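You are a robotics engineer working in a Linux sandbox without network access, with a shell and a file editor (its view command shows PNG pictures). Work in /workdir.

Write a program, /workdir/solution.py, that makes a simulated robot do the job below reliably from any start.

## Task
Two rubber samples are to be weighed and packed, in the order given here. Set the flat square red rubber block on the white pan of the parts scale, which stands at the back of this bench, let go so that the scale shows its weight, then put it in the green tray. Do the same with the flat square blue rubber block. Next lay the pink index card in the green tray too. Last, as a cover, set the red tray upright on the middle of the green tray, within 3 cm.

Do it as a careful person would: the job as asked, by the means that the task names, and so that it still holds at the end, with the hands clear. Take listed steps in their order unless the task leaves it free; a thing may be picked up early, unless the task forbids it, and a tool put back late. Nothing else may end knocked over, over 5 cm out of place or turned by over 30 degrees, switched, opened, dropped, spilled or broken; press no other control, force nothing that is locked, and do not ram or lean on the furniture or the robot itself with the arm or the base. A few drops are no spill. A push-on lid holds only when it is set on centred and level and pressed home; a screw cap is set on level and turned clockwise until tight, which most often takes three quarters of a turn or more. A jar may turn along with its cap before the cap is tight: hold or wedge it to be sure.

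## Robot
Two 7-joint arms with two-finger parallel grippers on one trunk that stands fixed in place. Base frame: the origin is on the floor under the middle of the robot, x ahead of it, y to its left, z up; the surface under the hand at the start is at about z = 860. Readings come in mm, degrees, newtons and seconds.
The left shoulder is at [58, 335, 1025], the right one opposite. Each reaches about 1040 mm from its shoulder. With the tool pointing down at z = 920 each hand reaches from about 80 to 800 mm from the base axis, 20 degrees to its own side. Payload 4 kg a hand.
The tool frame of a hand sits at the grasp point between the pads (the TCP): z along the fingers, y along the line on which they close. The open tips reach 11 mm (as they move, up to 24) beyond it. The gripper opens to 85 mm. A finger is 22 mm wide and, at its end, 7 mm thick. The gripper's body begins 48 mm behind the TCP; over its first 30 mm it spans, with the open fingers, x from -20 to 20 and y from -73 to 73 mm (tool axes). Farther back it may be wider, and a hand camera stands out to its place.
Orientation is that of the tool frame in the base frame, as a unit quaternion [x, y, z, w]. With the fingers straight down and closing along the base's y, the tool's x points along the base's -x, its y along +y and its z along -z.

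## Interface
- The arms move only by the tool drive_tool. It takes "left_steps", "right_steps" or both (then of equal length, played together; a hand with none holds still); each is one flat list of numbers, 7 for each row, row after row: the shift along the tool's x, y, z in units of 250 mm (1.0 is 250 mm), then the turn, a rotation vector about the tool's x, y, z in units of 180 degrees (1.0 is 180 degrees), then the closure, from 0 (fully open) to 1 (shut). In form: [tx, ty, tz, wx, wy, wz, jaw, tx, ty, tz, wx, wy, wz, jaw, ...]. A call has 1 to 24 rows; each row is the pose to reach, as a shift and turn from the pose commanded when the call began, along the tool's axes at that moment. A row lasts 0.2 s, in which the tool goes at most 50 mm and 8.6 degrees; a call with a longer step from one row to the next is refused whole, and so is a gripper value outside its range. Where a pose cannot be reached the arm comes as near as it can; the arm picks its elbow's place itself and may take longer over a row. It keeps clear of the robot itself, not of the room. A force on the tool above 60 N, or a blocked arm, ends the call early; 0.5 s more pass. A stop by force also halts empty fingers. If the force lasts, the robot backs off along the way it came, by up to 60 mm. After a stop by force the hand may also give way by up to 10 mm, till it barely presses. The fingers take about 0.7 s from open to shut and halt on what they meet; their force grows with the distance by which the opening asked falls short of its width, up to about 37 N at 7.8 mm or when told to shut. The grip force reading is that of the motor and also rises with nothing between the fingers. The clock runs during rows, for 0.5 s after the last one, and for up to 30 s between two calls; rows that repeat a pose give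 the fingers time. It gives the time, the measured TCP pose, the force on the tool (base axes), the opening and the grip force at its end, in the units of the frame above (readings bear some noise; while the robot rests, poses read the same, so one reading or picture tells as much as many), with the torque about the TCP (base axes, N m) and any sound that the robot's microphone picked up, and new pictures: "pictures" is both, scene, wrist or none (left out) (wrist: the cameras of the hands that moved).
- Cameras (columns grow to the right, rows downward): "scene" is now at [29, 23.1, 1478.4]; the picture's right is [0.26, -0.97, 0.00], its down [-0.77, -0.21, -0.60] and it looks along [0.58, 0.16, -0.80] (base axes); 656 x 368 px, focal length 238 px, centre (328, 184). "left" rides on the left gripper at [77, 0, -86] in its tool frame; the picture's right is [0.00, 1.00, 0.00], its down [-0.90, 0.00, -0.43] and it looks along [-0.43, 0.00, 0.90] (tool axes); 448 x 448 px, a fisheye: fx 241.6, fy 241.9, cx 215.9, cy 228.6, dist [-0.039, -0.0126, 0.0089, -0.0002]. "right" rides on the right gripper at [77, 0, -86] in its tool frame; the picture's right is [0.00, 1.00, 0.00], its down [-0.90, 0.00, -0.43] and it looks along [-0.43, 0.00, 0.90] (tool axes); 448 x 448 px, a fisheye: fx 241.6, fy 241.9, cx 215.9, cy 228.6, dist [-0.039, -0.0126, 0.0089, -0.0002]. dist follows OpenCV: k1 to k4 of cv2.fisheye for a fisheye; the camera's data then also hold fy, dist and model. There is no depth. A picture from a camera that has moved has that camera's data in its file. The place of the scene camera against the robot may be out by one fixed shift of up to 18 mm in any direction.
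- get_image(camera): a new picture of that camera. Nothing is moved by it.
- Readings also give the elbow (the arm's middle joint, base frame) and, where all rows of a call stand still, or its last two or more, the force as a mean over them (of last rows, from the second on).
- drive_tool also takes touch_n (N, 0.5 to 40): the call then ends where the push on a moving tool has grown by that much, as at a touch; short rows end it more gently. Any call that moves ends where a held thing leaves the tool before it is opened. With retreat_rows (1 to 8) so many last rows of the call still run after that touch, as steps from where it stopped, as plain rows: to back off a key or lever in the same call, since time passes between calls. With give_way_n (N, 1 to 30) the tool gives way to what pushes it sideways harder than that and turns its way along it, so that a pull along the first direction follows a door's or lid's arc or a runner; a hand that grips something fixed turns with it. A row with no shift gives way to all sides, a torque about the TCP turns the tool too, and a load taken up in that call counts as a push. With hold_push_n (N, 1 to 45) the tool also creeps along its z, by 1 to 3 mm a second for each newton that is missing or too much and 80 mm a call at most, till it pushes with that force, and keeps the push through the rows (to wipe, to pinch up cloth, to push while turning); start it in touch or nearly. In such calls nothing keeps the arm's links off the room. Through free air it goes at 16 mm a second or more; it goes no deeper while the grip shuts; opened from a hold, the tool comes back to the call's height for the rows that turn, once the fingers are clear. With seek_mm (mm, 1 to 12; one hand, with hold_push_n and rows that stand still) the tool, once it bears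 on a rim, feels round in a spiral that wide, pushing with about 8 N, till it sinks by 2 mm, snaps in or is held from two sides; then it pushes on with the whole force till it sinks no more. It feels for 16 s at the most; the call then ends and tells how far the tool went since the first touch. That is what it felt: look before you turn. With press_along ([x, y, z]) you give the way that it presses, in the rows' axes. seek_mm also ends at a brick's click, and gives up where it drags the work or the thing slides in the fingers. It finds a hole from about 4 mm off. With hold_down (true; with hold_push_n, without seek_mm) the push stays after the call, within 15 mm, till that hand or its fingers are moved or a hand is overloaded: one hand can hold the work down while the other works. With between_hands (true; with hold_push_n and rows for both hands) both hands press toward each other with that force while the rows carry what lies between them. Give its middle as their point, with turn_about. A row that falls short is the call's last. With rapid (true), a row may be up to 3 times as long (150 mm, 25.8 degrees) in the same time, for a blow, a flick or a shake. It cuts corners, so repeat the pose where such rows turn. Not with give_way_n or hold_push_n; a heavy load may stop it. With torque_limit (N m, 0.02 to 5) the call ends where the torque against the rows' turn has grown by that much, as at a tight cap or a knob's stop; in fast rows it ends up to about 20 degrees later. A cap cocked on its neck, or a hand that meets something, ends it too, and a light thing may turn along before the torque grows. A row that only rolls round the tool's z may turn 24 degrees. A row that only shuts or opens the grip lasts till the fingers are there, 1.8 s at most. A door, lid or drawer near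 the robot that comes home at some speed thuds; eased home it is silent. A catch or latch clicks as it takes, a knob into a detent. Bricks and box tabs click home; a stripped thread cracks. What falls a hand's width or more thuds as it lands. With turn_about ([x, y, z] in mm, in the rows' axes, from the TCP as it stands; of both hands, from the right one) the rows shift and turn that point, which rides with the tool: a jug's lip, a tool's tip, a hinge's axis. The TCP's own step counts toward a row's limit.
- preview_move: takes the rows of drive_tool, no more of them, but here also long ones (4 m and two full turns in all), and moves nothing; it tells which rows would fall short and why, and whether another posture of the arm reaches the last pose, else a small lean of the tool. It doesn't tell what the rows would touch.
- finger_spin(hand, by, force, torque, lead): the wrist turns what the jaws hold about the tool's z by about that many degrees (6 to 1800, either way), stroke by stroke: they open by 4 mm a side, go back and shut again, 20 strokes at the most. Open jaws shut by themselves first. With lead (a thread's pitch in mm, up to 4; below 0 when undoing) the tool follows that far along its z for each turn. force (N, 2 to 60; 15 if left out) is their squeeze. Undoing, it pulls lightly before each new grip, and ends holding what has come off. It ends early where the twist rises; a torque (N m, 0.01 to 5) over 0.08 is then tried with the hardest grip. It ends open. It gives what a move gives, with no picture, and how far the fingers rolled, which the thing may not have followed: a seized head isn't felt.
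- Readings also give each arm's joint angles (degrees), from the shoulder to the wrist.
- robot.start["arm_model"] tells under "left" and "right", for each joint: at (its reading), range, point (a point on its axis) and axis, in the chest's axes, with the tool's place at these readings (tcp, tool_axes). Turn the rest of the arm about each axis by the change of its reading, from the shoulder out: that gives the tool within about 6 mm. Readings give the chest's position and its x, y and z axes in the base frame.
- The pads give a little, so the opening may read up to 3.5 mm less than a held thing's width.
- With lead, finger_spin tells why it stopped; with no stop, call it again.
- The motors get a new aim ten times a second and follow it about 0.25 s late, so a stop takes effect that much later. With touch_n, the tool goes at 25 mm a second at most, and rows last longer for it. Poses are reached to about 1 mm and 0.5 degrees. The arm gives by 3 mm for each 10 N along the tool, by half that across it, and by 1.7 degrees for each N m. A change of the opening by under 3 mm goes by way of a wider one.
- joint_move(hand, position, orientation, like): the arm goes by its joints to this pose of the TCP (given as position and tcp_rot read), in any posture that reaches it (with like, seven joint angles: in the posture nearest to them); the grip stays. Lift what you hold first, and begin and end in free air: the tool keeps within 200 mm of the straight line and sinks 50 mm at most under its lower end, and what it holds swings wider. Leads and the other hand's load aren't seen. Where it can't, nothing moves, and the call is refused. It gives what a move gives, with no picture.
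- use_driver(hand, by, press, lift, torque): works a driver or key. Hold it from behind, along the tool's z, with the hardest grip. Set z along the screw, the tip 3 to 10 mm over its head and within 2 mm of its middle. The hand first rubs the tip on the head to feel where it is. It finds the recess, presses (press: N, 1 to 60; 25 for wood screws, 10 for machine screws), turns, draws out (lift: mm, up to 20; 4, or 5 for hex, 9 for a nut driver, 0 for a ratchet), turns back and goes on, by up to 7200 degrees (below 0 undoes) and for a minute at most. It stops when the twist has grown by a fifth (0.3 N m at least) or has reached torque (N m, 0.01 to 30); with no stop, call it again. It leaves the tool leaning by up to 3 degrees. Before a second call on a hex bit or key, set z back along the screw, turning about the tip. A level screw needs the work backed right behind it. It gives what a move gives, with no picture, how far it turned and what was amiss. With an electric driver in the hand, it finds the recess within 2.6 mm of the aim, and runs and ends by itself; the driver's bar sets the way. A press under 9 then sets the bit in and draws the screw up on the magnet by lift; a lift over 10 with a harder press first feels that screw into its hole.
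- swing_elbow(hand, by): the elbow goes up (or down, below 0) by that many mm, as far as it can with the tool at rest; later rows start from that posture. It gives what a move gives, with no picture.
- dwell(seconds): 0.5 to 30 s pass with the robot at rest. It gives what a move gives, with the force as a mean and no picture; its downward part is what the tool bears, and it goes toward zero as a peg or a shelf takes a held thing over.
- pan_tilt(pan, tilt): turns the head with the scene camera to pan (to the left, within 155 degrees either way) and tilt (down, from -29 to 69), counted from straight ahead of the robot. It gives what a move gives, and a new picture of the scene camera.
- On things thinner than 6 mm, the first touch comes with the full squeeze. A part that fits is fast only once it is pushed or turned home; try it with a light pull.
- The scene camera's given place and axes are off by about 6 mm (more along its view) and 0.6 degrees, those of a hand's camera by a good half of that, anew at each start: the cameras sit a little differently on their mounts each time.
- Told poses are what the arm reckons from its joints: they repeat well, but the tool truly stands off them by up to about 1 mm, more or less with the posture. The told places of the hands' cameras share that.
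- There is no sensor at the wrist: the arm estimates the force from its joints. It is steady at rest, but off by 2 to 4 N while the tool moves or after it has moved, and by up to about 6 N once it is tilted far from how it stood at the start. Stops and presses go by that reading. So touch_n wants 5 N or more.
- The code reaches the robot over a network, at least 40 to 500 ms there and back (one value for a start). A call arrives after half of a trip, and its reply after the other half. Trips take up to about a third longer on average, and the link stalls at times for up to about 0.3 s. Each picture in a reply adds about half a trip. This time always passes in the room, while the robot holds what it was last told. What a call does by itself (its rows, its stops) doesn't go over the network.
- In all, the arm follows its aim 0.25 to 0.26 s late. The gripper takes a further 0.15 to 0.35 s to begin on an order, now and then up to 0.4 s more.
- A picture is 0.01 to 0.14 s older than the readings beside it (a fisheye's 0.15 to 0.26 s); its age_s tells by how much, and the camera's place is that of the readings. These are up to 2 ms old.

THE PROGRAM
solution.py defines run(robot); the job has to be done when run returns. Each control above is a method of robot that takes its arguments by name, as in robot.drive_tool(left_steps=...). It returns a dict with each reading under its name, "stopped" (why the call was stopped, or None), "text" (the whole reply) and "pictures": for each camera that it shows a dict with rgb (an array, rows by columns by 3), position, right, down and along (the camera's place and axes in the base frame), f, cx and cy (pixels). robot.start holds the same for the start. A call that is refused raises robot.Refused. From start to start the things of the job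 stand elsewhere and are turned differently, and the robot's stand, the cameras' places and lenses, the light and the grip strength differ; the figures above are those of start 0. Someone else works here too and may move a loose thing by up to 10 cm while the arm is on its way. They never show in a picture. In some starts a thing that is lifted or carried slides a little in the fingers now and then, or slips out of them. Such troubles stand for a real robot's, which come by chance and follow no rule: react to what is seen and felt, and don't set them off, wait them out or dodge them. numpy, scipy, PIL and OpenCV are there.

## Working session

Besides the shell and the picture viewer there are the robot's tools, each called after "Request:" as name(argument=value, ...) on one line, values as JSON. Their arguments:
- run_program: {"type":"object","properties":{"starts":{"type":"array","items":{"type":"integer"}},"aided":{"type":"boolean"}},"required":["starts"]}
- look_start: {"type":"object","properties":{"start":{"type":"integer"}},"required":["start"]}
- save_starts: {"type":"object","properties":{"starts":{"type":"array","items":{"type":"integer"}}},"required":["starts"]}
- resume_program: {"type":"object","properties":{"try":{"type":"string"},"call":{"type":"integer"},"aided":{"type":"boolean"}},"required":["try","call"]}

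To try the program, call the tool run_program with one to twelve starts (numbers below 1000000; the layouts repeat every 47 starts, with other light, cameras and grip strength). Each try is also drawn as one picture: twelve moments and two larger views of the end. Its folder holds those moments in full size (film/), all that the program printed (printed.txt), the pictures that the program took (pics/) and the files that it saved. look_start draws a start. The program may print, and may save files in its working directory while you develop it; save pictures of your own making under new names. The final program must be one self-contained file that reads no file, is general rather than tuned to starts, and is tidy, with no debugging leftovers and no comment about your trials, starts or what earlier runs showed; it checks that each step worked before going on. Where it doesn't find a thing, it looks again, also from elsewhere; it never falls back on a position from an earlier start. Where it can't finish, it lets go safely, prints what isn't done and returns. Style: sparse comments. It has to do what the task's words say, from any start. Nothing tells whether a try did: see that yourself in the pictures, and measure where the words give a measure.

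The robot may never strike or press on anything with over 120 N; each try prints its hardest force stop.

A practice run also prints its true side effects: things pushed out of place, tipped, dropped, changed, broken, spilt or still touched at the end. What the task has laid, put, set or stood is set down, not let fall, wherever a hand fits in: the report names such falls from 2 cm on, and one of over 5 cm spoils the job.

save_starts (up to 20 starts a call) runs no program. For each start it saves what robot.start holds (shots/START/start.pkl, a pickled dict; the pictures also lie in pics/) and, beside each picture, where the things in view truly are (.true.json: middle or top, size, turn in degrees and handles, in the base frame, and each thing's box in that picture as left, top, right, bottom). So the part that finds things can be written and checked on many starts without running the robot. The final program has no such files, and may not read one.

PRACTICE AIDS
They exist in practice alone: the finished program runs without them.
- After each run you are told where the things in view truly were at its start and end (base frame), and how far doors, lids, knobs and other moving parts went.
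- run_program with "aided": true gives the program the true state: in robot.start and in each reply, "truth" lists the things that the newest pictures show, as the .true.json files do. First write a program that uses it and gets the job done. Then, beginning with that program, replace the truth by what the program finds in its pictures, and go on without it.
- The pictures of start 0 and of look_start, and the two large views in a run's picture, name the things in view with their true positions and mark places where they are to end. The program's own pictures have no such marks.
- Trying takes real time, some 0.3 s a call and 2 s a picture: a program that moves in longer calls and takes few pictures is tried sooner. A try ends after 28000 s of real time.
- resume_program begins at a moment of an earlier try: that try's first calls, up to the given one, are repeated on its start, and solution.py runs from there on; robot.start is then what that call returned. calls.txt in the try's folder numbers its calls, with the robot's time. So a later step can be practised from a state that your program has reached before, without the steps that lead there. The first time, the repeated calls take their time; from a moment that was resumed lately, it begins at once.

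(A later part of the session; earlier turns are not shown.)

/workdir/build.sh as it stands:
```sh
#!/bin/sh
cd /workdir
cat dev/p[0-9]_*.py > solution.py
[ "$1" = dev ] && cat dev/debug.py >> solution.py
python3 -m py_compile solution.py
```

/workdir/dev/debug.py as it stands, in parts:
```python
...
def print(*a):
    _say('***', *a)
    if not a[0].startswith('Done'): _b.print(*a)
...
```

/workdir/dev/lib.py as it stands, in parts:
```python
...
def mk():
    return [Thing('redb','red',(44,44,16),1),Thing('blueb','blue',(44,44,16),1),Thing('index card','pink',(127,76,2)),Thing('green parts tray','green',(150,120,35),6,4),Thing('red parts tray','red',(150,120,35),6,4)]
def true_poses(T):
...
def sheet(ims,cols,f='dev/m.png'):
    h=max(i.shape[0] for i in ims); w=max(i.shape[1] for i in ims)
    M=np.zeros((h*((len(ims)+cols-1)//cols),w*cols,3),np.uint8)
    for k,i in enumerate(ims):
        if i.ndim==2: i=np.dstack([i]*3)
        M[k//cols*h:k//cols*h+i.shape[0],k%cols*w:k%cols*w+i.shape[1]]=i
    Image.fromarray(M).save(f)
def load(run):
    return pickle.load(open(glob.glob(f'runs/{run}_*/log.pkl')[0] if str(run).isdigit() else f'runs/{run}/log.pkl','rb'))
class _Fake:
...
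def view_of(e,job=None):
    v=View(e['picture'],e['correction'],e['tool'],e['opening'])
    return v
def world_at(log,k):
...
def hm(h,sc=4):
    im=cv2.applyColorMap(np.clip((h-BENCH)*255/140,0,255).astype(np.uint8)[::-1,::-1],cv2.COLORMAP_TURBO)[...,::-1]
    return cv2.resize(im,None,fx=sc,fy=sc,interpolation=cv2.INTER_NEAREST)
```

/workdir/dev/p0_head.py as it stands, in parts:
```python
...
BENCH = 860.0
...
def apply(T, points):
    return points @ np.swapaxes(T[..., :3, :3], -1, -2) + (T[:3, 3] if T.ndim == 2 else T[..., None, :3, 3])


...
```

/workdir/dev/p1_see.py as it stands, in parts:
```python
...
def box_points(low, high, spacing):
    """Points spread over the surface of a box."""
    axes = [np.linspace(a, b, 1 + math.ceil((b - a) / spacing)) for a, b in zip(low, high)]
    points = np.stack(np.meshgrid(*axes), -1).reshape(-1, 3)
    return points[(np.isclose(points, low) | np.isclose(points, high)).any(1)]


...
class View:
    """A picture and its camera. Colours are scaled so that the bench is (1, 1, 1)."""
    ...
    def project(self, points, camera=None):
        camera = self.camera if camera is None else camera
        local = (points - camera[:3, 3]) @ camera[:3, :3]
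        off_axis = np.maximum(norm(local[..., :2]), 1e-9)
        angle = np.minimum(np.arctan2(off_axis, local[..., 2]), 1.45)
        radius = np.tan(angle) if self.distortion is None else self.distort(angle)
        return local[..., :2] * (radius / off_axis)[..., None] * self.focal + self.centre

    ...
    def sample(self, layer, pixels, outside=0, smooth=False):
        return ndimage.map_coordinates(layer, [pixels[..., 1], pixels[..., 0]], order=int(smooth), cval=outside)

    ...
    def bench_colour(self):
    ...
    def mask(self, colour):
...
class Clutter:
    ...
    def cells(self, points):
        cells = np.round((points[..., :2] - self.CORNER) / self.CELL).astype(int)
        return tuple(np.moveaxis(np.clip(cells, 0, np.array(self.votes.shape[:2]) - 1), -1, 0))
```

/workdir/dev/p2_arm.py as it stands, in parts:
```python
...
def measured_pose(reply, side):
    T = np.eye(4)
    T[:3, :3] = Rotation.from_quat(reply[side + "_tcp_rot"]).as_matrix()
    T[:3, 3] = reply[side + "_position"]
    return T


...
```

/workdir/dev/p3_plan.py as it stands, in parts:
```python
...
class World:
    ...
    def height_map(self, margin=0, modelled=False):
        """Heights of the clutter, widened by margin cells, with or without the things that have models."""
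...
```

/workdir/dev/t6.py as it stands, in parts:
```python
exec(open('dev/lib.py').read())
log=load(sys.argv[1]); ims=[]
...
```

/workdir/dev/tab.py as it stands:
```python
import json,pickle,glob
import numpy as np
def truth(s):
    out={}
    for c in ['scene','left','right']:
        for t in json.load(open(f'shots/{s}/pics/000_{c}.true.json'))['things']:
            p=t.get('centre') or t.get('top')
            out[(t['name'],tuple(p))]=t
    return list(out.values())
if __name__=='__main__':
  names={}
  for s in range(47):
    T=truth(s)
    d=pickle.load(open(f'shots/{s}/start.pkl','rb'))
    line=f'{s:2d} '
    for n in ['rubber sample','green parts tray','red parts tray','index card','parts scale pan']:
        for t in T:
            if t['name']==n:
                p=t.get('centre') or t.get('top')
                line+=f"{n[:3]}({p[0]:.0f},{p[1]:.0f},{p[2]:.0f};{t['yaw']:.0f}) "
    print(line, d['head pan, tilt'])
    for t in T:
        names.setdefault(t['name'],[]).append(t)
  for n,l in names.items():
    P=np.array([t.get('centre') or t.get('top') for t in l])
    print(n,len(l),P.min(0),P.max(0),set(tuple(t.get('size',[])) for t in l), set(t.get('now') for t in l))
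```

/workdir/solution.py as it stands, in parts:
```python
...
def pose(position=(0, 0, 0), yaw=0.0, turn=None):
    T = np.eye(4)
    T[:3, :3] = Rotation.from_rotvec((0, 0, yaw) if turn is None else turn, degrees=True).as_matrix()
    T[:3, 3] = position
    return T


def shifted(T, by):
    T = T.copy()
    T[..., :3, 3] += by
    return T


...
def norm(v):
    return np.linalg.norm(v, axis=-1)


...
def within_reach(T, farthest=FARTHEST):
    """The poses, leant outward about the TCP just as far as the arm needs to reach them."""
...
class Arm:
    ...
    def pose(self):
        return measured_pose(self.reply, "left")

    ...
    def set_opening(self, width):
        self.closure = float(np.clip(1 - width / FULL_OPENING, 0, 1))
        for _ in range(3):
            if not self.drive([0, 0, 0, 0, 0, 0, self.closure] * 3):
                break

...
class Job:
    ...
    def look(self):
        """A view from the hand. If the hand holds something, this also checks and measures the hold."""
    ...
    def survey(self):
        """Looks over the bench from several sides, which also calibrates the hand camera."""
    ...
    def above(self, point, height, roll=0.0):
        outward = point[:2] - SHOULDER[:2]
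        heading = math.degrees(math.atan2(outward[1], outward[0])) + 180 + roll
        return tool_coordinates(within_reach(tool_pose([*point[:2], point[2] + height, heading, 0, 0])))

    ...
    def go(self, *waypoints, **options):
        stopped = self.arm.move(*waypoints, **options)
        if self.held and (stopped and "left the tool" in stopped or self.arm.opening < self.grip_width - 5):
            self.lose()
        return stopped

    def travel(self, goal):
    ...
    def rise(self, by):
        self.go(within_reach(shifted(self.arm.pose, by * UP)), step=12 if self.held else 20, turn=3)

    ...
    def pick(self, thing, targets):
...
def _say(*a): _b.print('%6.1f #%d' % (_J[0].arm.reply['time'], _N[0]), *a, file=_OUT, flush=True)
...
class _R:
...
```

```bash
cd /workdir && for s in 13 41; do echo == $s; grep -n -A16 "grasp index card" runs/009_start$s/dev.txt | head -34 | cut -c1-190; done; echo == 18; grep -B8 -A12 "slipped" runs/009_start18/dev.txt | cut -c1-190
```

```text
== 13
63: 223.8 #114 grasp index card (325.8,225.2,874.6 y-111.6 t0.0) open 85.0 cost 0.0 cpu 0.1
64- 232.3 #117 track index card True (326.5,225.4,860.0 y68.4 t0.0) err [0.5 1.4 0. ] yaw 0.4 truetilt 0
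65- 235.7 #119 track index card True (326.7,225.7,860.0 y68.4 t0.0) err [0.7 1.7 0. ] yaw 0.4 truetilt 0
66- 238.7 #122    stop stopped in row 8 (left hand): the force on the tool changed by as much as was asked; the commanded pose now li [326.2, 225.7, 870.7] [0.4, -0.2, 0.8] 85.1 []
67- 241.1 #122 lower ends -3.9 [0.4, -0.2, 0.8] [2.8, 15.3, -21.8, 129.3, 9.3, 36.8, 80.3]
68- 245.6 #125 hold index card (326.1,225.8,887.2 y68.5 t0.2) err [0.1 1.8 1.2] yaw 0.5 truetilt 0 open 76.0
69- 245.6 #126 placement (677.8,72.2,893.2 y-40.4 t0.1) thing (678.0,72.0,880.0 y139.8 t0.0) cpu 0.0
70- 245.6 #126 route [326. 226. 900.  68.] [482. 103. 900.] [678.  72. 953. 140.] top 953 cpu 0.2
71- 245.6 #127    stop stopped in row 11 (left hand): the held thing left the tool; the commanded pose is now the measured one [478.8, 105.5, 901.2] [-0.1, 0.7, -0.6] 66.4 []
72- 249.4 #127 *** Setback: the index card slipped out of the fingers.
73: 249.4 #128 grasp index card (478.8,105.2,874.6 y-0.0 t0.0) open 85.0 cost 0.0 cpu 0.1
74- 257.4 #131 track index card True (394.5,152.3,860.0 y85.8 t0.0) err [-1.5  0.3  0. ] yaw -0.2 truetilt 0
75: 257.4 #132 grasp index card (394.5,152.3,874.6 y-94.2 t0.0) open 85.0 cost 0.0 cpu 0.1
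76- 266.6 #136 track index card True (396.7,153.3,860.0 y85.7 t0.0) err [0.7 1.3 0. ] yaw -0.3 truetilt 0
77- 270.1 #138 track index card True (396.5,153.6,860.0 y85.6 t0.0) err [0.5 1.6 0. ] yaw -0.4 truetilt 0
78- 273.1 #141    stop stopped in row 9 (left hand): the force on the tool changed by as much as was asked; the commanded pose now li [396.4, 153.4, 870.9] [0.4, 0.4, 1.7] 85.1 []
79- 275.6 #141 lower ends -3.7 [0.4, 0.4, 1.7] [16.0, 24.3, -15.3, 113.6, 9.2, 43.0, 57.8]
80- 280.1 #144 hold index card (396.8,153.3,888.1 y85.6 t0.3) err [-0.2  1.3  1.1] yaw -0.4 truetilt 0 open 76.0
81- 280.1 #145 placement (678.1,72.0,893.1 y-40.4 t0.2) thing (678.0,72.0,880.0 y139.8 t0.0) cpu 0.0
82- 280.1 #145 route [397. 153. 901.  85.] [537. 113. 922.] [678.  72. 953. 140.] top 953 cpu 0.1
83- 286.6 #147 hold index card (678.9,72.9,940.7 y139.7 t0.3) err [-0.1  0.9  1.7] yaw -0.3 truetilt 0 open 76.0
84- 286.6 #147 track green tray True (677.2,71.2,860.0 y140.0 t0.0) err [-0.8  0.2  0.5] yaw -0.0 truetilt 0
85- 286.6 #148 placement (676.7,71.0,893.2 y-40.2 t0.5) thing (677.2,71.2,880.0 y140.0 t0.0) cpu 0.0
86- 292.0 #151    stop stopped in row 7 (left hand): the force on the tool changed by as much as was asked; the commanded pose now li [677.0, 70.7, 894.9] [0.0, 0.4, -0.5] 76.0 []
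87- 294.1 #151 lower ends 1.7 [0.0, 0.4, -0.5] [22.2, 58.4, -1.3, 39.2, 1.0, 82.6, 17.3]
88- 301.1 #155 track index card True (677.7,70.6,880.0 y139.7 t0.0) err [-0.3  1.6  0. ] yaw -0.3 truetilt 0
89- 301.1 #155 track green tray True (677.9,71.2,860.0 y139.7 t0.0) err [-0.1  1.2  0.5] yaw -0.3 truetilt 0
90- 301.1 #155 *** Done: lay the index card in the green tray
91- 301.1 #156 grasp red tray (379.5,-26.8,900.7 y-6.8 t12.0) open 30 cost 0.4 cpu 0.2
== 41
63: 228.0 #115 grasp index card (387.7,153.5,874.6 y-101.2 t0.0) open 85.0 cost 0.0 cpu 0.2
64- 237.6 #119 track index card True (387.7,153.8,860.0 y78.8 t0.0) err [0.7 0.8 0. ] yaw -0.2 truetilt 0
65- 240.9 #121 track index card True (388.0,154.1,860.0 y78.8 t0.0) err [1.  1.1 0. ] yaw -0.2 truetilt 0
66- 243.9 #124    stop stopped in row 8 (left hand): the force on the tool changed by as much as was asked; the commanded pose now li [388.7, 154.6, 870.9] [0.1, -0.6, 3.8] 85.1 []
67- 246.3 #124 lower ends -3.7 [0.1, -0.6, 3.8] [17.7, 23.3, -13.3, 115.0, 7.7, 42.4, 65.5]
68- 250.7 #127 hold index card (387.8,153.5,887.1 y78.8 t0.6) err [0.8 1.5 1.1] yaw -0.2 truetilt 0 open 75.8
69- 250.7 #128 placement (749.3,92.9,897.3 y-111.0 t4.8) thing (749.9,91.8,883.8 y69.0 t5.5) cpu 0.0
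70- 250.7 #128 route [388. 154. 901.  79.] [583. 145. 901.] [749.  93. 957.  69.] top 957 cpu 0.2
71- 258.1 #131 hold index card (750.6,91.7,944.4 y69.3 t9.5) err [0.4 1.8 1.3] yaw 0.3 truetilt 8 open 75.8
72- 258.1 #131 track green tray True (750.0,91.6,860.0 y69.1 t0.0) err [1.  0.6 0.5] yaw 0.1 truetilt 0
73- 258.1 #132 placement (749.7,92.5,898.2 y-110.9 t4.9) thing (750.1,91.5,884.5 y69.1 t6.5) cpu 0.0
74- 260.0 #134    stop stopped in row 11 (left hand): the held thing left the tool; the commanded pose is now the measured one [748.8, 92.1, 914.2] [2.5, -0.9, 1.5] 64.4 []
75- 262.9 #134 *** Setback: the index card slipped out of the fingers.
76: 262.9 #135 grasp index card (787.7,91.1,877.2 y-0.0 t18.0) open 85.0 cost 21.1 cpu 0.1
77- 272.9 #139 track index card False (749.4,91.1,860.0 y0.0 t0.0) err [-16.6   6.1 -20. ] yaw -69.0 truetilt 0
78- 295.8 #148 FOUND index card (795.1,89.6,860.0 y68.7 t0.0) err [ 29.1   4.6 -20. ] yaw -0.3 truetilt 0
79- 295.8 #148 *** Setback: no grasp on the index card is in reach.
80- 295.8 #148 *** Setback: no grasp on the index card is in reach.
81- 295.8 #148 *** Setback: no grasp on the index card is in reach.
82- 295.8 #148 *** Setback: no grasp on the index card is in reach.
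83- 295.8 #148 *** Setback: no grasp on the index card is in reach.
84- 295.8 #148 *** Not done: lay the index card in the green tray; set the red tray on the green tray
== 18
  71.3 #39 grasp red block (535.0,-302.2,926.5 y-69.7 t24.0) open 66 cost 0.0 cpu 0.6
  76.2 #42 track red block True (536.8,-307.3,898.0 y-69.6 t0.0) err [-0.2  0.7  0. ] yaw 0.4 truetilt 0
  79.2 #44 track red block True (536.7,-307.2,898.0 y-69.6 t0.0) err [-0.3  0.8  0. ] yaw 0.4 truetilt 0
  84.1 #47 lower ends 0.1 [0.6, 1.4, -0.5] [42.7, 60.9, -27.1, 36.9, 18.6, 62.2, 12.3]
  88.2 #50 hold red block (536.0,-307.3,924.3 y-69.9 t2.5) err [-0.3  1.9 -2.7] yaw 0.1 truetilt 0 open 44.0
  88.2 #51 placement (640.7,11.5,896.0 y-1.7 t21.7) thing (644.6,10.3,864.0 y-2.6 t0.0) cpu 0.0
  88.2 #51 route [ 534. -302.  956.  110.] [ 588. -145.  956.] [641.  11. 956. 178.] top 998 cpu 0.2
  91.5 #53    stop stopped in row 7 (left hand): the held thing left the tool; the commanded pose is now the measured one [628.9, -25.5, 957.2] [0.5, 1.0, -1.1] 0.0 []
  93.4 #53 *** Setback: the red block slipped out of the fingers.
  93.4 #54 grasp red block (632.1,-27.0,886.0 y-0.0 t0.0) open 66 cost 0.0 cpu 0.6
  99.4 #57 track red block True (603.6,-110.6,860.0 y55.4 t0.0) err [-0.4  0.4  0. ] yaw -0.6 truetilt 0
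  99.4 #58 grasp red block (601.6,-109.3,887.5 y-34.6 t10.0) open 66 cost 0.0 cpu 0.5
 105.3 #61 track red block True (603.3,-110.7,860.0 y55.8 t0.0) err [-0.7  0.3  0. ] yaw -0.2 truetilt 0
 108.3 #63 track red block True (603.0,-110.6,860.0 y55.8 t0.0) err [-1.   0.4  0. ] yaw -0.2 truetilt 0
 113.2 #66 lower ends 0.1 [0.1, 0.1, -0.4] [34.3, 54.9, -13.8, 50.3, 13.7, 66.2, -11.6]
 117.3 #69 hold red block (602.5,-110.8,888.5 y54.8 t1.8) err [-1.5  1.  -1.5] yaw -1.2 truetilt 0 open 44.0
 117.3 #70 placement (642.9,10.8,893.2 y-1.5 t11.1) thing (644.6,10.3,864.0 y87.4 t0.0) cpu 0.0
 117.3 #70 route [ 601. -110.  918.  146.] [625. -41. 939.] [643.  11. 953. 178.] top 953 cpu 0.2
 121.4 #72 hold red block (644.4,11.3,924.4 y87.9 t0.4) err [-1.5  0.4 -1.6] yaw -0.1 truetilt 1 open 44.0
 121.4 #72 track green tray True (610.4,11.6,860.0 y177.3 t0.0) err [-1.6  0.6  0.5] yaw 0.3 truetilt 0
 121.4 #73 placement (641.5,10.0,893.2 y-2.1 t11.3) thing (643.3,10.0,864.0 y87.3 t0.0) cpu 0.0
```

```bash
cd /workdir && cat > dev/t7.py <<'E'
exec(open('dev/lib.py').read())
log=load(sys.argv[1]); ims=[]
for k in map(int,sys.argv[3:]):
    e=log[k]; v=view_of(e); im=v.raw.astype(np.uint8).copy()
    cs,_=cv2.findContours(v.mask(sys.argv[2]),cv2.RETR_LIST,cv2.CHAIN_APPROX_NONE); cv2.drawContours(im,cs,-1,(0,255,255),1)
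    cv2.putText(im,str(k),(5,20),0,.7,(255,255,0),2); ims.append(im); print(k,e['n'],v.bench_colour())
sheet(ims,3)
E
python3 dev/t7.py 009_start19 pink 0 1 2 3 4 7 2>&1 | tail; sed -i "s#if str(run).isdigit() else#if len(str(run))==3 else#" dev/lib.py; python3 dev/t7.py 009_start19 pink 0 1 2 3 4 7
```

```text
0 5 [255. 255. 255.]
1 7 [255. 255. 254.]
2 9 [255. 255. 254.]
3 11 [255. 255. 255.]
4 13 [255. 255. 255.]
7 25 [255. 255. 255.]
0 5 [255. 255. 255.]
1 7 [255. 255. 254.]
2 9 [255. 255. 254.]
3 11 [255. 255. 255.]
4 13 [255. 255. 255.]
7 25 [255. 255. 255.]
```

View /workdir/dev/m.png

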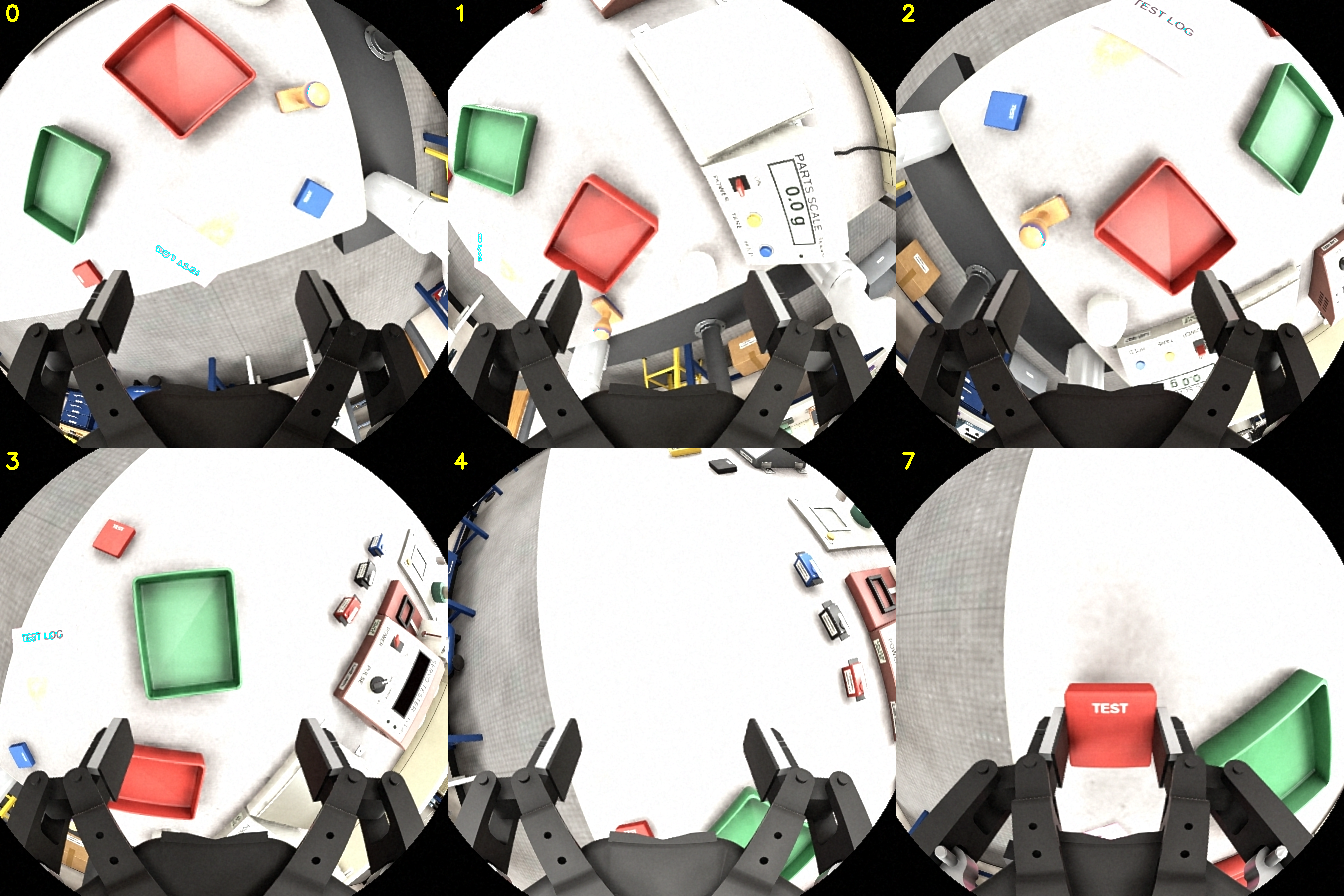

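```bash
cd /workdir && cat > dev/t8.py <<'E'
exec(open('dev/lib.py').read())
card=mk()[2]
for s in range(47):
    d=pickle.load(open(f'shots/{s}/start.pkl','rb')); P=true_poses(truth(s)); line=f'{s:2d}'
    for c in 'left','right','scene':
        v=View(d['pictures'][c],np.zeros(6),None if c=='scene' else measured_pose(d,c))
        u=v.project(apply(P['index card'],box_points((-50,-25,2),(50,25,2.01),8)))
        ok=v.sample((~v.blocked).astype(np.uint8),u)>0
        col=np.median([v.sample(v.raw[...,i],u)[ok] for i in range(3)],1) if ok.sum()>10 else np.zeros(3)
        line+=f' | {c[0]} {v.bench_colour().astype(int)} {col.astype(int)}'
        if c=='left': top=v.bench_colour().min()
        if c=='scene': top=max(top,v.bench_colour().min())
    if top>222: print(line)
E
python3 dev/t8.py; python3 -c "
import json;print(json.load(open('/workdir/shots/19/pics/000_scene.json')))"
```

```text
 1 | l [187 187 185] [220 206 218] | r [196 194 192] [232 208 222] | s [238 232 223] [255 252 254]
 3 | l [254 244 240] [255 244 254] | r [192 193 194] [228 192 210] | s [197 193 189] [232 195 208]
19 | l [254 254 253] [255 255 255] | r [198 187 178] [236 193 201] | s [209 203 193] [245 208 214]
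24 | l [209 212 215] [241 225 240] | r [210 208 206] [247 217 228] | s [234 228 224] [254 236 245]
{'position': [19.5, 15.1, 1467.3], 'right': [0.1957, -0.9807, 0.0], 'down': [-0.8581, -0.1713, -0.484], 'along': [0.4746, 0.0947, -0.8751], 'f': 260.4, 'cx': 328.0, 'cy': 184.0, 'age_s': 0.053}
```

View /workdir/shots/19/pics/000_scene.png

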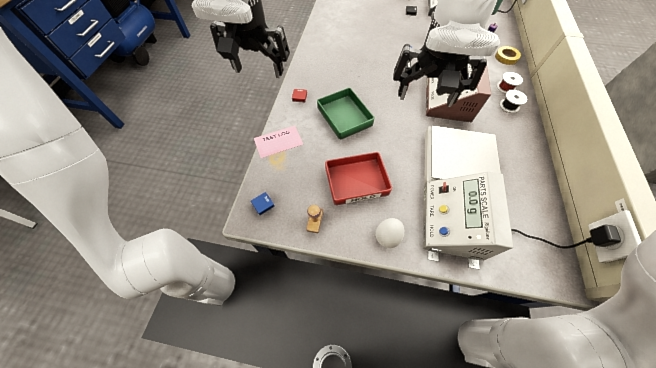

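```bash
cd /workdir && cat > dev/t9.py <<'E'
exec(open('dev/lib.py').read())
ims=[]
for r in sys.argv[1:]:
    log=load(r); s=int(r.split('start')[1])%47
    out=r
    for k in (4,len(log)-1):
        j=world_at(log,k); h=j.world.height_map(0); h2=j.world.height_map(2)
        for t in truth(s):
            if t['name'] in('nose cone','rubber stamp','servo') and t['centre'][0]<900:
                c=j.world.clutter.cells(np.array(t['centre'])); out+=' %s %d/%d'%(t['name'][:4],h[c]-BENCH,h2[c]-BENCH)
        out+=' |'
        ims.append(hm(h,2))
    print(out, j.world.clutter.left_edge)
sheet(ims[0::2]+ims[1::2],len(ims)//2)
E
python3 dev/t9.py 009_start0 009_start13 009_start19 009_start41 009_start44 009_start18
cat > dev/t10.py <<'E'
exec(open('dev/lib.py').read())
th=mk()
for r in sys.argv[1:]:
    log=load(r); s=int(r.split('start')[1])%47; P=true_poses(truth(s))
    for k in range(5):
        v=view_of(log[k]); line=''
        for t,pts in (th[0],box_points((-15,-15,16),(15,15,16.01),5)),(th[4],box_points((-35,-25,4),(35,25,4.01),8)):
            u=v.project(apply(P[t.name],pts)); ok=v.sample(v.mask('red'),u)>0
            if ok.mean()>.7: line+=' %s rgb %s hsv %s'%(t.name[:5],np.median([v.sample(v.image[...,i],u)[ok] for i in range(3)],1),np.median([v.sample(v.hsv[...,i],u)[ok] for i in range(3)],1))
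        if line.count('rgb')==2: print(r,k,line)
E
python3 dev/t10.py 009_start0 009_start13 009_start19 009_start41 009_start44 009_start18
```

```text
009_start0 rubb 100/120 nose 90/110 | rubb 100/120 nose 90/110 | 308.0
009_start13 nose 130/130 rubb 90/110 serv 40/50 | nose 130/130 rubb 90/100 serv 40/50 | 308.0
009_start19 nose 0/0 rubb 90/110 serv 40/50 | nose 0/0 rubb 90/110 serv 30/30 | 316.0
009_start41 nose 130/130 rubb 90/110 | nose 0/10 rubb 80/80 | 308.0
009_start44 nose 90/100 rubb 90/120 | nose 80/100 rubb 90/120 | 268.0
009_start18 nose 130/130 rubb 90/110 | nose 130/130 rubb 80/100 | 260.0
009_start0 0  redb rgb [1.08 0.58 0.55] hsv [2.41 0.43 1.07] red p rgb [1.08 0.7  0.7 ] hsv [0.51 0.35 1.08]
009_start13 0  redb rgb [1.04 0.52 0.49] hsv [3.58 0.52 1.03] red p rgb [1.16 0.8  0.79] hsv [1.92 0.32 1.16]
009_start19 0  redb rgb [1.   0.61 0.56] hsv [7.   0.44 1.  ] red p rgb [1.   0.6  0.54] hsv [6.66 0.45 1.  ]
009_start19 3  redb rgb [1.   0.53 0.48] hsv [5.86 0.51 1.  ] red p rgb [1.   0.43 0.38] hsv [5.13 0.62 1.  ]
009_start41 0  redb rgb [1.06 0.57 0.52] hsv [5.33 0.51 1.06] red p rgb [1.03 0.63 0.59] hsv [4.92 0.42 1.03]
009_start41 1  redb rgb [1.04 0.5  0.46] hsv [5.06 0.56 1.03] red p rgb [1.06 0.62 0.58] hsv [5.62 0.45 1.06]
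009_start41 2  redb rgb [1.07 0.56 0.51] hsv [5.06 0.52 1.07] red p rgb [1.07 0.74 0.71] hsv [4.8  0.34 1.07]
009_start41 3  redb rgb [0.99 0.47 0.43] hsv [4.8  0.57 0.99] red p rgb [1.01 0.43 0.38] hsv [4.8  0.62 1.01]
009_start18 3  redb rgb [1.03 0.5  0.46] hsv [4.11 0.55 1.03] red p rgb [0.96 0.4  0.36] hsv [3.75 0.62 0.96]
```

View /workdir/dev/m.png

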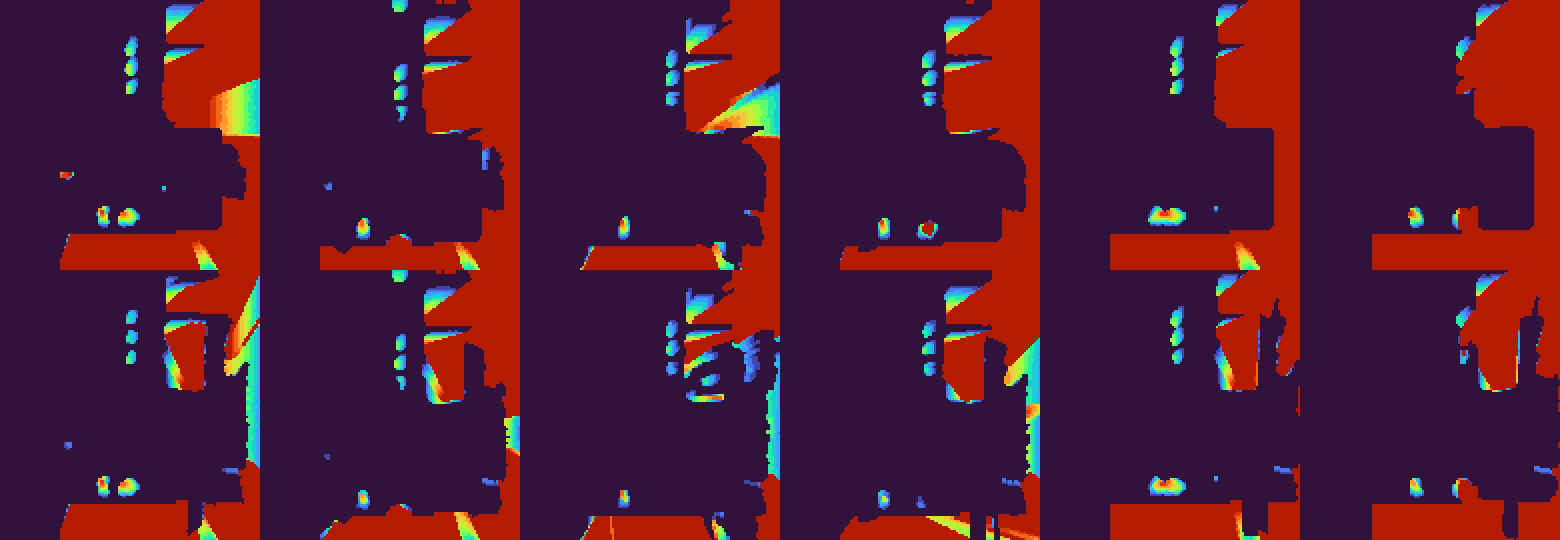

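```bash
cd /workdir && cat > dev/exp_drop.py <<'E'


# ======== experiment: let things go over rims and photograph them
def run(robot):
    _J[0] = job = Job(_R(robot))
    rng = np.random.default_rng(int(abs(robot.start['left_position'][0]) * 10))
    try:
        job.survey()
        def rim(tray, off):
            side = rng.integers(4); half = (60, 75)[side % 2]
            return tray.pose @ pose(yaw=90 * side) @ pose((rng.uniform(-30, 30), half + off, 49))
        cases = [(job.red_block, job.on_pan, lambda: rim(job.red_tray, rng.uniform(-45, 10))),
                 (job.blue_block, job.on_pan, lambda: rim(job.green_tray, rng.uniform(-16, 12))),
                 (job.card, job.on_blocks, lambda: rim(job.green_tray, rng.uniform(-35, 30)))]
        for thing, targets, spot in cases:
            job.pick(thing, targets)
            p = spot()[:3, 3]
            here = job.arm.pose
            goal = within_reach(shifted(here, p - (here @ job.grip)[:3, 3]))
            job.travel(goal)
            job.held = None
            job.arm.set_opening(85)
            job.rise(70)
            _say('DROPPED', thing.name, p.round())
            p[2] = BENCH
            for roll, h in (0, 170), (-50, 130), (50, 130):
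                job.go(job.above(p, h, roll)); job.look()
                _say('   pic', len(_LOG) - 1, [(t['centre'], t['yaw'], t['tilt']) for t in _TRUTH[0] if t['name'] in ('rubber sample', 'index card') and norm(np.array(t['centre']) - p) < 110])
            thing.pose = None
            job.go(job.above(p, 200, 0))
    finally: _pk.dump(_LOG, open('log.pkl', 'wb'))
E
./build.sh dev && cat dev/exp_drop.py >> solution.py
```

```text
(no output)
```

Request:
run_program(starts=[1,5,12,30], aided=true)

```text
start 1: the program crashed; ended at 158 s after 86 calls; force stops 0; side effects: rubber tipped; rubber tipped; picture: runs/010_start1/film.png
truly, at the start (base frame, mm): rubber sample middle [748.0, 263.0, 868.0], turned -13.0 degrees; parts scale pan top [485.0, -255.0, 898.0], turned 180.0 degrees; green parts tray middle [660.0, 108.0, 877.0], turned -107.0 degrees; rubber sample middle [295.0, 196.0, 868.0], turned -47.0 degrees; index card middle [491.0, 251.0, 861.0], turned -155.0 degrees; red parts tray middle [448.0, 31.0, 877.0], turned -16.0 degrees; parts scale power switch middle [358.0, -188.0, 927.0], turned to 44.0 degrees (shut 0.0, open 44.0); parts scale tare button middle [305.0, -189.0, 917.0], slid to -0.0 (shut 0.0, open 3.0); parts scale load cell middle [485.0, -255.0, 895.0], slid to 0.0 (shut -1.0, open 4.0); parts scale hold button middle [252.0, -189.0, 917.0], slid to -0.0 (shut 0.0, open 3.0); nose cone middle [293.0, -40.0, 897.0], turned 177.0 degrees; servo tester pulse dial middle [693.0, -186.0, 921.0], turned to 0.0 degrees (shut 0.0, open 100.0); rubber stamp middle [240.0, 100.0, 899.0], turned 180.0 degrees; servo tester power switch middle [773.0, -180.0, 920.0], turned to -0.0 degrees (shut 0.0, open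 44.0); servo tester middle [770.0, -230.0, 920.0], turned 180.0 degrees; parts scale cord middle [295.0, -414.0, 874.0]
truly, at the end (base frame, mm): rubber sample middle [415.0, 71.0, 886.0], turned -81.0 degrees; parts scale pan top [485.0, -255.0, 898.0], turned 180.0 degrees; green parts tray middle [660.0, 108.0, 877.0], turned -107.0 degrees; rubber sample middle [767.0, 59.0, 868.0], turned 153.0 degrees; index card middle [494.0, 247.0, 861.0], turned -156.0 degrees; red parts tray middle [448.0, 31.0, 877.0], turned -16.0 degrees; parts scale plug middle [285.0, -496.0, 960.0], turned 180.0 degrees; rubber stamp middle [240.0, 100.0, 899.0], turned 180.0 degrees; nose cone middle [293.0, -40.0, 897.0], turned 177.0 degrees; parts scale cord middle [295.0, -414.0, 874.0]; servo middle [813.0, -50.0, 878.0], turned 175.0 degrees
truly, parts that move: parts scale power switch turns from 0 (shut) to 44 (open) degrees: 44 at the start, 44 to 44 on the way, 44 at the end; parts scale tare button slides from 0 (shut) to 3 (open) mm: -0 at the start, -0 to -0 on the way, -0 at the end; parts scale load cell slides from -1 (shut) to 4 (open) mm: 0 at the start, 0 to 0 on the way, 0 at the end; parts scale hold button slides from 0 (shut) to 3 (open) mm: -0 at the start, -0 to -0 on the way, -0 at the end; servo tester pulse dial turns from 0 (shut) to 100 (open) degrees: 0 at the start, 0 to 0 on the way, 0 at the end; servo tester power switch turns from 0 (shut) to 44 (open) degrees: -0 at the start, -0 to -0 on the way, -0 at the end; hardness tester zero button slides from 0 (shut) to 3 (open) mm: -0 at the start, -0 to -0 on the way, -0 at the end; hardness tester ram slides from 0 (shut) to 46 (open) mm: 0 at the start, 0 to 0 on the way, 0 at the end
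Traceback (most recent call last):
  File "solution.py", line 1205, in run
    job.pick(thing, targets)
    ~~~~~~~~^^^^^^^^^^^^^^^^
  File "solution.py", line 976, in pick
    return self.grasp(thing, grasp)
           ~~~~~~~~~~^^^^^^^^^^^^^^
  File "solution.py", line 997, in grasp
    raise Setback(f"the fingers did not close on the {thing.name}")
<run_path>.Setback: the fingers did not close on the index card

start 5: the program ran to its end; ended at 179 s after 92 calls; force stops 0; side effects: rubber tipped; rubber tipped; rubber sample was let fall 3 cm into its place; picture: runs/010_start5/film.png
truly, at the start (base frame, mm): rubber sample middle [823.0, 193.0, 868.0], turned 33.0 degrees; parts scale pan top [485.0, -255.0, 898.0], turned -180.0 degrees; green parts tray middle [615.0, 243.0, 877.0], turned -155.0 degrees; rubber sample middle [319.0, 232.0, 868.0], turned -83.0 degrees; index card middle [430.0, 273.0, 861.0], turned -147.0 degrees; red parts tray middle [421.0, 93.0, 877.0], turned 179.0 degrees; parts scale power switch middle [358.0, -188.0, 927.0], turned to 44.0 degrees (shut 0.0, open 44.0); parts scale tare button middle [305.0, -189.0, 917.0], slid to -0.0 (shut 0.0, open 3.0); nose cone middle [240.0, 0.0, 897.0], turned 177.0 degrees; parts scale hold button middle [252.0, -189.0, 917.0], slid to -0.0 (shut 0.0, open 3.0); rubber stamp middle [240.0, 100.0, 899.0], turned -180.0 degrees; parts scale load cell middle [485.0, -255.0, 895.0], slid to 0.0 (shut -1.0, open 4.0); servo tester pulse dial middle [693.0, -186.0, 921.0], turned to 0.0 degrees (shut 0.0, open 100.0); servo middle [760.0, -10.0, 878.0], turned 175.0 degrees; parts scale cord middle [296.0, -414.0, 874.0]
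truly, at the end (base frame, mm): rubber sample middle [364.0, 120.0, 895.0], turned 63.0 degrees; parts scale pan top [485.0, -255.0, 898.0], turned -180.0 degrees; green parts tray middle [615.0, 243.0, 877.0], turned -155.0 degrees; rubber sample middle [601.0, 268.0, 886.0], turned 140.0 degrees; index card middle [723.0, 286.0, 881.0], turned -155.0 degrees; red parts tray middle [421.0, 93.0, 877.0], turned 178.0 degrees; parts scale plug middle [285.0, -496.0, 960.0], turned 180.0 degrees; servo middle [760.0, -10.0, 878.0], turned 175.0 degrees; parts scale cord middle [296.0, -414.0, 874.0]; servo middle [840.0, -10.0, 878.0], turned -173.0 degrees; servo middle [920.0, -10.0, 878.0], turned -178.0 degrees; preparation bench spare motor drawer middle [480.0, 135.0, 693.0], slid to 0.0 (shut 0.0, open 328.0)
truly, parts that move: parts scale power switch turns from 0 (shut) to 44 (open) degrees: 44 at the start, 44 to 44 on the way, 44 at the end; parts scale tare button slides from 0 (shut) to 3 (open) mm: -0 at the start, -0 to -0 on the way, -0 at the end; parts scale hold button slides from 0 (shut) to 3 (open) mm: -0 at the start, -0 to -0 on the way, -0 at the end; parts scale load cell slides from -1 (shut) to 4 (open) mm: 0 at the start, 0 to 0 on the way, 0 at the end; servo tester pulse dial turns from 0 (shut) to 100 (open) degrees: 0 at the start, 0 to 0 on the way, 0 at the end; servo tester power switch turns from 0 (shut) to 44 (open) degrees: -0 at the start, -0 to -0 on the way, -0 at the end; hardness tester zero button slides from 0 (shut) to 3 (open) mm: -0 at the start, -0 to -0 on the way, -0 at the end; hardness tester ram slides from 0 (shut) to 46 (open) mm: 0 at the start, 0 to 0 on the way, 0 at the end

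start 12: the program ran to its end; ended at 196 s after 81 calls; force stops 0; side effects: rubber tipped; rubber tipped; rubber sample was let fall 5 cm into its place; index card was let fall 3 cm into its place; picture: runs/010_start12/film.png
truly, at the start (base frame, mm): rubber sample middle [804.0, 159.0, 868.0], turned 52.0 degrees; parts scale pan top [535.0, -305.0, 898.0], turned -180.0 degrees; green parts tray middle [622.0, 132.0, 877.0], turned -105.0 degrees; rubber sample middle [319.0, 138.0, 868.0], turned -78.0 degrees; index card middle [443.0, 107.0, 861.0], turned 63.0 degrees; red parts tray middle [540.0, -66.0, 877.0], turned -25.0 degrees; parts scale power switch middle [408.0, -238.0, 927.0], turned to 44.0 degrees (shut 0.0, open 44.0); parts scale tare button middle [355.0, -239.0, 917.0], slid to -0.0 (shut 0.0, open 3.0); parts scale hold button middle [302.0, -239.0, 917.0], slid to -0.0 (shut 0.0, open 3.0); nose cone middle [238.0, -90.0, 897.0], turned 177.0 degrees; rubber stamp middle [290.0, 50.0, 899.0], turned -180.0 degrees; parts scale load cell middle [535.0, -305.0, 895.0], slid to 0.0 (shut -1.0, open 4.0)
truly, at the end (base frame, mm): rubber sample middle [496.0, -54.0, 886.0], turned 57.0 degrees; parts scale pan top [535.0, -305.0, 898.0], turned -180.0 degrees; green parts tray middle [622.0, 132.0, 877.0], turned -105.0 degrees; rubber sample middle [631.0, 147.0, 872.0], turned -97.0 degrees; index card middle [719.0, 93.0, 861.0], turned 74.0 degrees; red parts tray middle [540.0, -66.0, 877.0], turned -25.0 degrees; parts scale plug middle [335.0, -546.0, 960.0], turned 180.0 degrees; servo middle [758.0, -100.0, 878.0], turned 175.0 degrees; servo middle [838.0, -100.0, 878.0], turned -173.0 degrees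; parts scale cord middle [346.0, -464.0, 874.0]; servo middle [918.0, -100.0, 878.0], turned -178.0 degrees; servo tester pulse dial middle [743.0, -236.0, 921.0], turned to 0.0 degrees (shut 0.0, open 100.0); servo tester power switch middle [823.0, -229.0, 920.0], turned to -0.0 degrees (shut 0.0, open 44.0); rubber stamp middle [290.0, 50.0, 899.0], turned -180.0 degrees; parts scale hold button middle [302.0, -239.0, 917.0], slid to -0.0 (shut 0.0, open 3.0); parts scale tare button middle [355.0, -239.0, 917.0], slid to -0.0 (shut 0.0, open 3.0)
truly, parts that move: parts scale power switch turns from 0 (shut) to 44 (open) degrees: 44 at the start, 44 to 44 on the way, 44 at the end; parts scale tare button slides from 0 (shut) to 3 (open) mm: -0 at the start, -0 to -0 on the way, -0 at the end; parts scale hold button slides from 0 (shut) to 3 (open) mm: -0 at the start, -0 to -0 on the way, -0 at the end; parts scale load cell slides from -1 (shut) to 4 (open) mm: 0 at the start, 0 to 0 on the way, 0 at the end; servo tester pulse dial turns from 0 (shut) to 100 (open) degrees: 0 at the start, 0 to 0 on the way, 0 at the end; servo tester power switch turns from 0 (shut) to 44 (open) degrees: -0 at the start, -0 to -0 on the way, -0 at the end

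start 30: the program ran to its end; ended at 158 s after 80 calls; force stops 0; side effects: rubber tipped; rubber tipped; rubber sample was let fall 3 cm into its place; rubber sample was let fall 3 cm into its place; picture: runs/010_start30/film.png
truly, at the start (base frame, mm): rubber sample middle [722.0, 108.0, 868.0], turned -103.0 degrees; parts scale pan top [485.0, -255.0, 898.0], turned 180.0 degrees; green parts tray middle [600.0, 115.0, 877.0], turned 180.0 degrees; rubber sample middle [301.0, 179.0, 868.0], turned -166.0 degrees; index card middle [414.0, 227.0, 861.0], turned 30.0 degrees; red parts tray middle [395.0, 58.0, 877.0], turned 14.0 degrees; parts scale power switch middle [358.0, -188.0, 927.0], turned to 44.0 degrees (shut 0.0, open 44.0); parts scale tare button middle [305.0, -189.0, 917.0], slid to -0.0 (shut 0.0, open 3.0); parts scale load cell middle [485.0, -255.0, 895.0], slid to 0.0 (shut -1.0, open 4.0); parts scale hold button middle [252.0, -189.0, 917.0], slid to -0.0 (shut 0.0, open 3.0); servo tester pulse dial middle [693.0, -186.0, 921.0], turned to 0.0 degrees (shut 0.0, open 100.0); rubber stamp middle [240.0, 100.0, 899.0], turned 180.0 degrees; nose cone middle [240.0, -5.0, 897.0], turned 177.0 degrees; servo tester middle [770.0, -230.0, 920.0], turned 180.0 degrees; servo middle [760.0, -15.0, 878.0], turned 175.0 degrees; parts scale cord middle [295.0, -414.0, 874.0]
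truly, at the end (base frame, mm): rubber sample middle [355.0, 19.0, 886.0], turned -88.0 degrees; parts scale pan top [485.0, -255.0, 898.0], turned 180.0 degrees; green parts tray middle [601.0, 115.0, 877.0], turned 180.0 degrees; rubber sample middle [583.0, 137.0, 886.0], turned -162.0 degrees; index card middle [515.0, 102.0, 903.0], turned 31.0 degrees; red parts tray middle [395.0, 58.0, 877.0], turned 14.0 degrees; parts scale plug middle [285.0, -496.0, 960.0], turned 180.0 degrees; rubber stamp middle [240.0, 100.0, 899.0], turned 180.0 degrees; servo middle [760.0, -15.0, 878.0], turned 175.0 degrees; nose cone middle [240.0, -5.0, 897.0], turned 177.0 degrees; parts scale power switch middle [358.0, -188.0, 927.0], turned to 44.0 degrees (shut 0.0, open 44.0); servo tester pulse dial middle [693.0, -186.0, 921.0], turned to 0.0 degrees (shut 0.0, open 100.0); parts scale cord middle [295.0, -414.0, 874.0]; parts scale tare button middle [305.0, -189.0, 917.0], slid to -0.0 (shut 0.0, open 3.0); servo middle [840.0, -15.0, 878.0], turned -173.0 degrees; parts scale load cell middle [485.0, -255.0, 895.0], slid to 0.0 (shut -1.0, open 4.0)
truly, parts that move: parts scale power switch turns from 0 (shut) to 44 (open) degrees: 44 at the start, 44 to 44 on the way, 44 at the end; parts scale tare button slides from 0 (shut) to 3 (open) mm: -0 at the start, -0 to -0 on the way, -0 at the end; parts scale load cell slides from -1 (shut) to 4 (open) mm: 0 at the start, 0 to 0 on the way, 0 at the end; parts scale hold button slides from 0 (shut) to 3 (open) mm: -0 at the start, -0 to -0 on the way, -0 at the end; servo tester pulse dial turns from 0 (shut) to 100 (open) degrees: 0 at the start, 0 to 0 on the way, 0 at the end; servo tester power switch turns from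 0 (shut) to 44 (open) degrees: -0 at the start, -0 to -0 on the way, -0 at the end; hardness tester zero button slides from 0 (shut) to 3 (open) mm: -0 at the start, -0 to -0 on the way, -0 at the end; hardness tester ram slides from 0 (shut) to 46 (open) mm: 0 at the start, 0 to 0 on the way, 0 at the end
```

```bash
cd /workdir && for s in 1 5 12 30; do echo == $s; grep -E "DROPPED|pic " runs/010_start$s/dev.txt | cut -c1-170 | awk 'NR%4==1||NR%4==3'; done; tail -7 runs/010_start1/dev.txt | cut -c1-220
cat > dev/t11.py <<'E'
exec(open('dev/lib.py').read())
import re
ims=[]
for s in 1,5,12,30:
    log=load(f'010_start{s}'); ks=[int(m) for m in re.findall(r'pic (\d+)',open(f'runs/010_start{s}/dev.txt').read())]
    for k in ks[1::3]: ims.append(np.asarray(log[k]['picture']['rgb'])[:340,40:400])
sheet(ims,4)
E
python3 dev/t11.py
```

```text
== 1
  58.5 #29 DROPPED red block [395.  78. 909.]
  65.0 #33    pic 9 [([415.0, 71.0, 886.0], -81.0, 90)]
 104.4 #53 DROPPED blue block [723.  95. 909.]
 112.1 #57    pic 15 [([767.0, 59.0, 868.0], 153.0, 180)]
== 5
  62.4 #29 DROPPED red block [353. 120. 909.]
  69.3 #33    pic 9 [([364.0, 120.0, 895.0], 63.0, 72)]
 105.0 #51 DROPPED blue block [602. 290. 909.]
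 113.6 #55    pic 15 [([601.0, 268.0, 886.0], 145.0, 90)]
 163.4 #85 DROPPED index card [687. 267. 909.]
 170.6 #89    pic 24 [([601.0, 268.0, 886.0], 140.0, 90), ([723.0, 286.0, 881.0], -155.0, 20)]
== 12
  71.8 #29 DROPPED red block [482. -38. 909.]
  80.0 #33    pic 9 [([496.0, -54.0, 886.0], 57.0, 90)]
 122.6 #51 DROPPED blue block [578. 143. 909.]
 131.9 #55    pic 15 [([631.0, 147.0, 872.0], -97.0, 180)]
 175.4 #74 DROPPED index card [680. 110. 909.]
 186.0 #78    pic 21 [([631.0, 147.0, 872.0], -97.0, 180), ([719.0, 93.0, 861.0], 74.0, 0)]
== 30
  59.5 #29 DROPPED red block [356.  24. 909.]
  66.2 #33    pic 9 [([355.0, 19.0, 886.0], -88.0, 49)]
 101.4 #51 DROPPED blue block [576. 161. 909.]
 109.0 #55    pic 15 [([582.0, 137.0, 886.0], -162.0, 90)]
 141.8 #73 DROPPED index card [515. 102. 909.]
 149.3 #77    pic 21 [([583.0, 137.0, 886.0], -162.0, 90), ([515.0, 102.0, 903.0], 31.0, 7)]
 135.6 #71 track index card True (490.2,251.6,860.0 y24.5 t0.0) err [-0.8  0.6  0. ] yaw -0.5 truetilt 0
 138.6 #73 track index card False (490.2,251.6,860.0 y24.5 t0.0) err [-0.8  0.6  0. ] yaw -0.5 truetilt 0
 140.4 #75 grasp index card (490.2,251.6,874.6 y24.5 t0.0) open 85.0 cost 0.0 cpu 0.1
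 144.3 #78 track index card True (490.2,251.6,860.0 y24.7 t0.0) err [-0.8  0.6  0. ] yaw -0.3 truetilt 0
 147.2 #80 track index card True (490.0,251.7,860.0 y24.5 t0.0) err [-1.   0.7  0. ] yaw -0.5 truetilt 0
 149.8 #83    stop stopped in row 9 (left hand): the force on the tool changed by as much as was asked; the commanded pose now li [489.9, 251.1, 871.1] [-1.4, 1.9, 1.8] 85.3 []
 152.1 #83 lower ends -3.5 [-1.4, 1.9, 1.8] [9.5, 29.0, -1.3, 103.5, 1.2, 47.2, -36.1]
```

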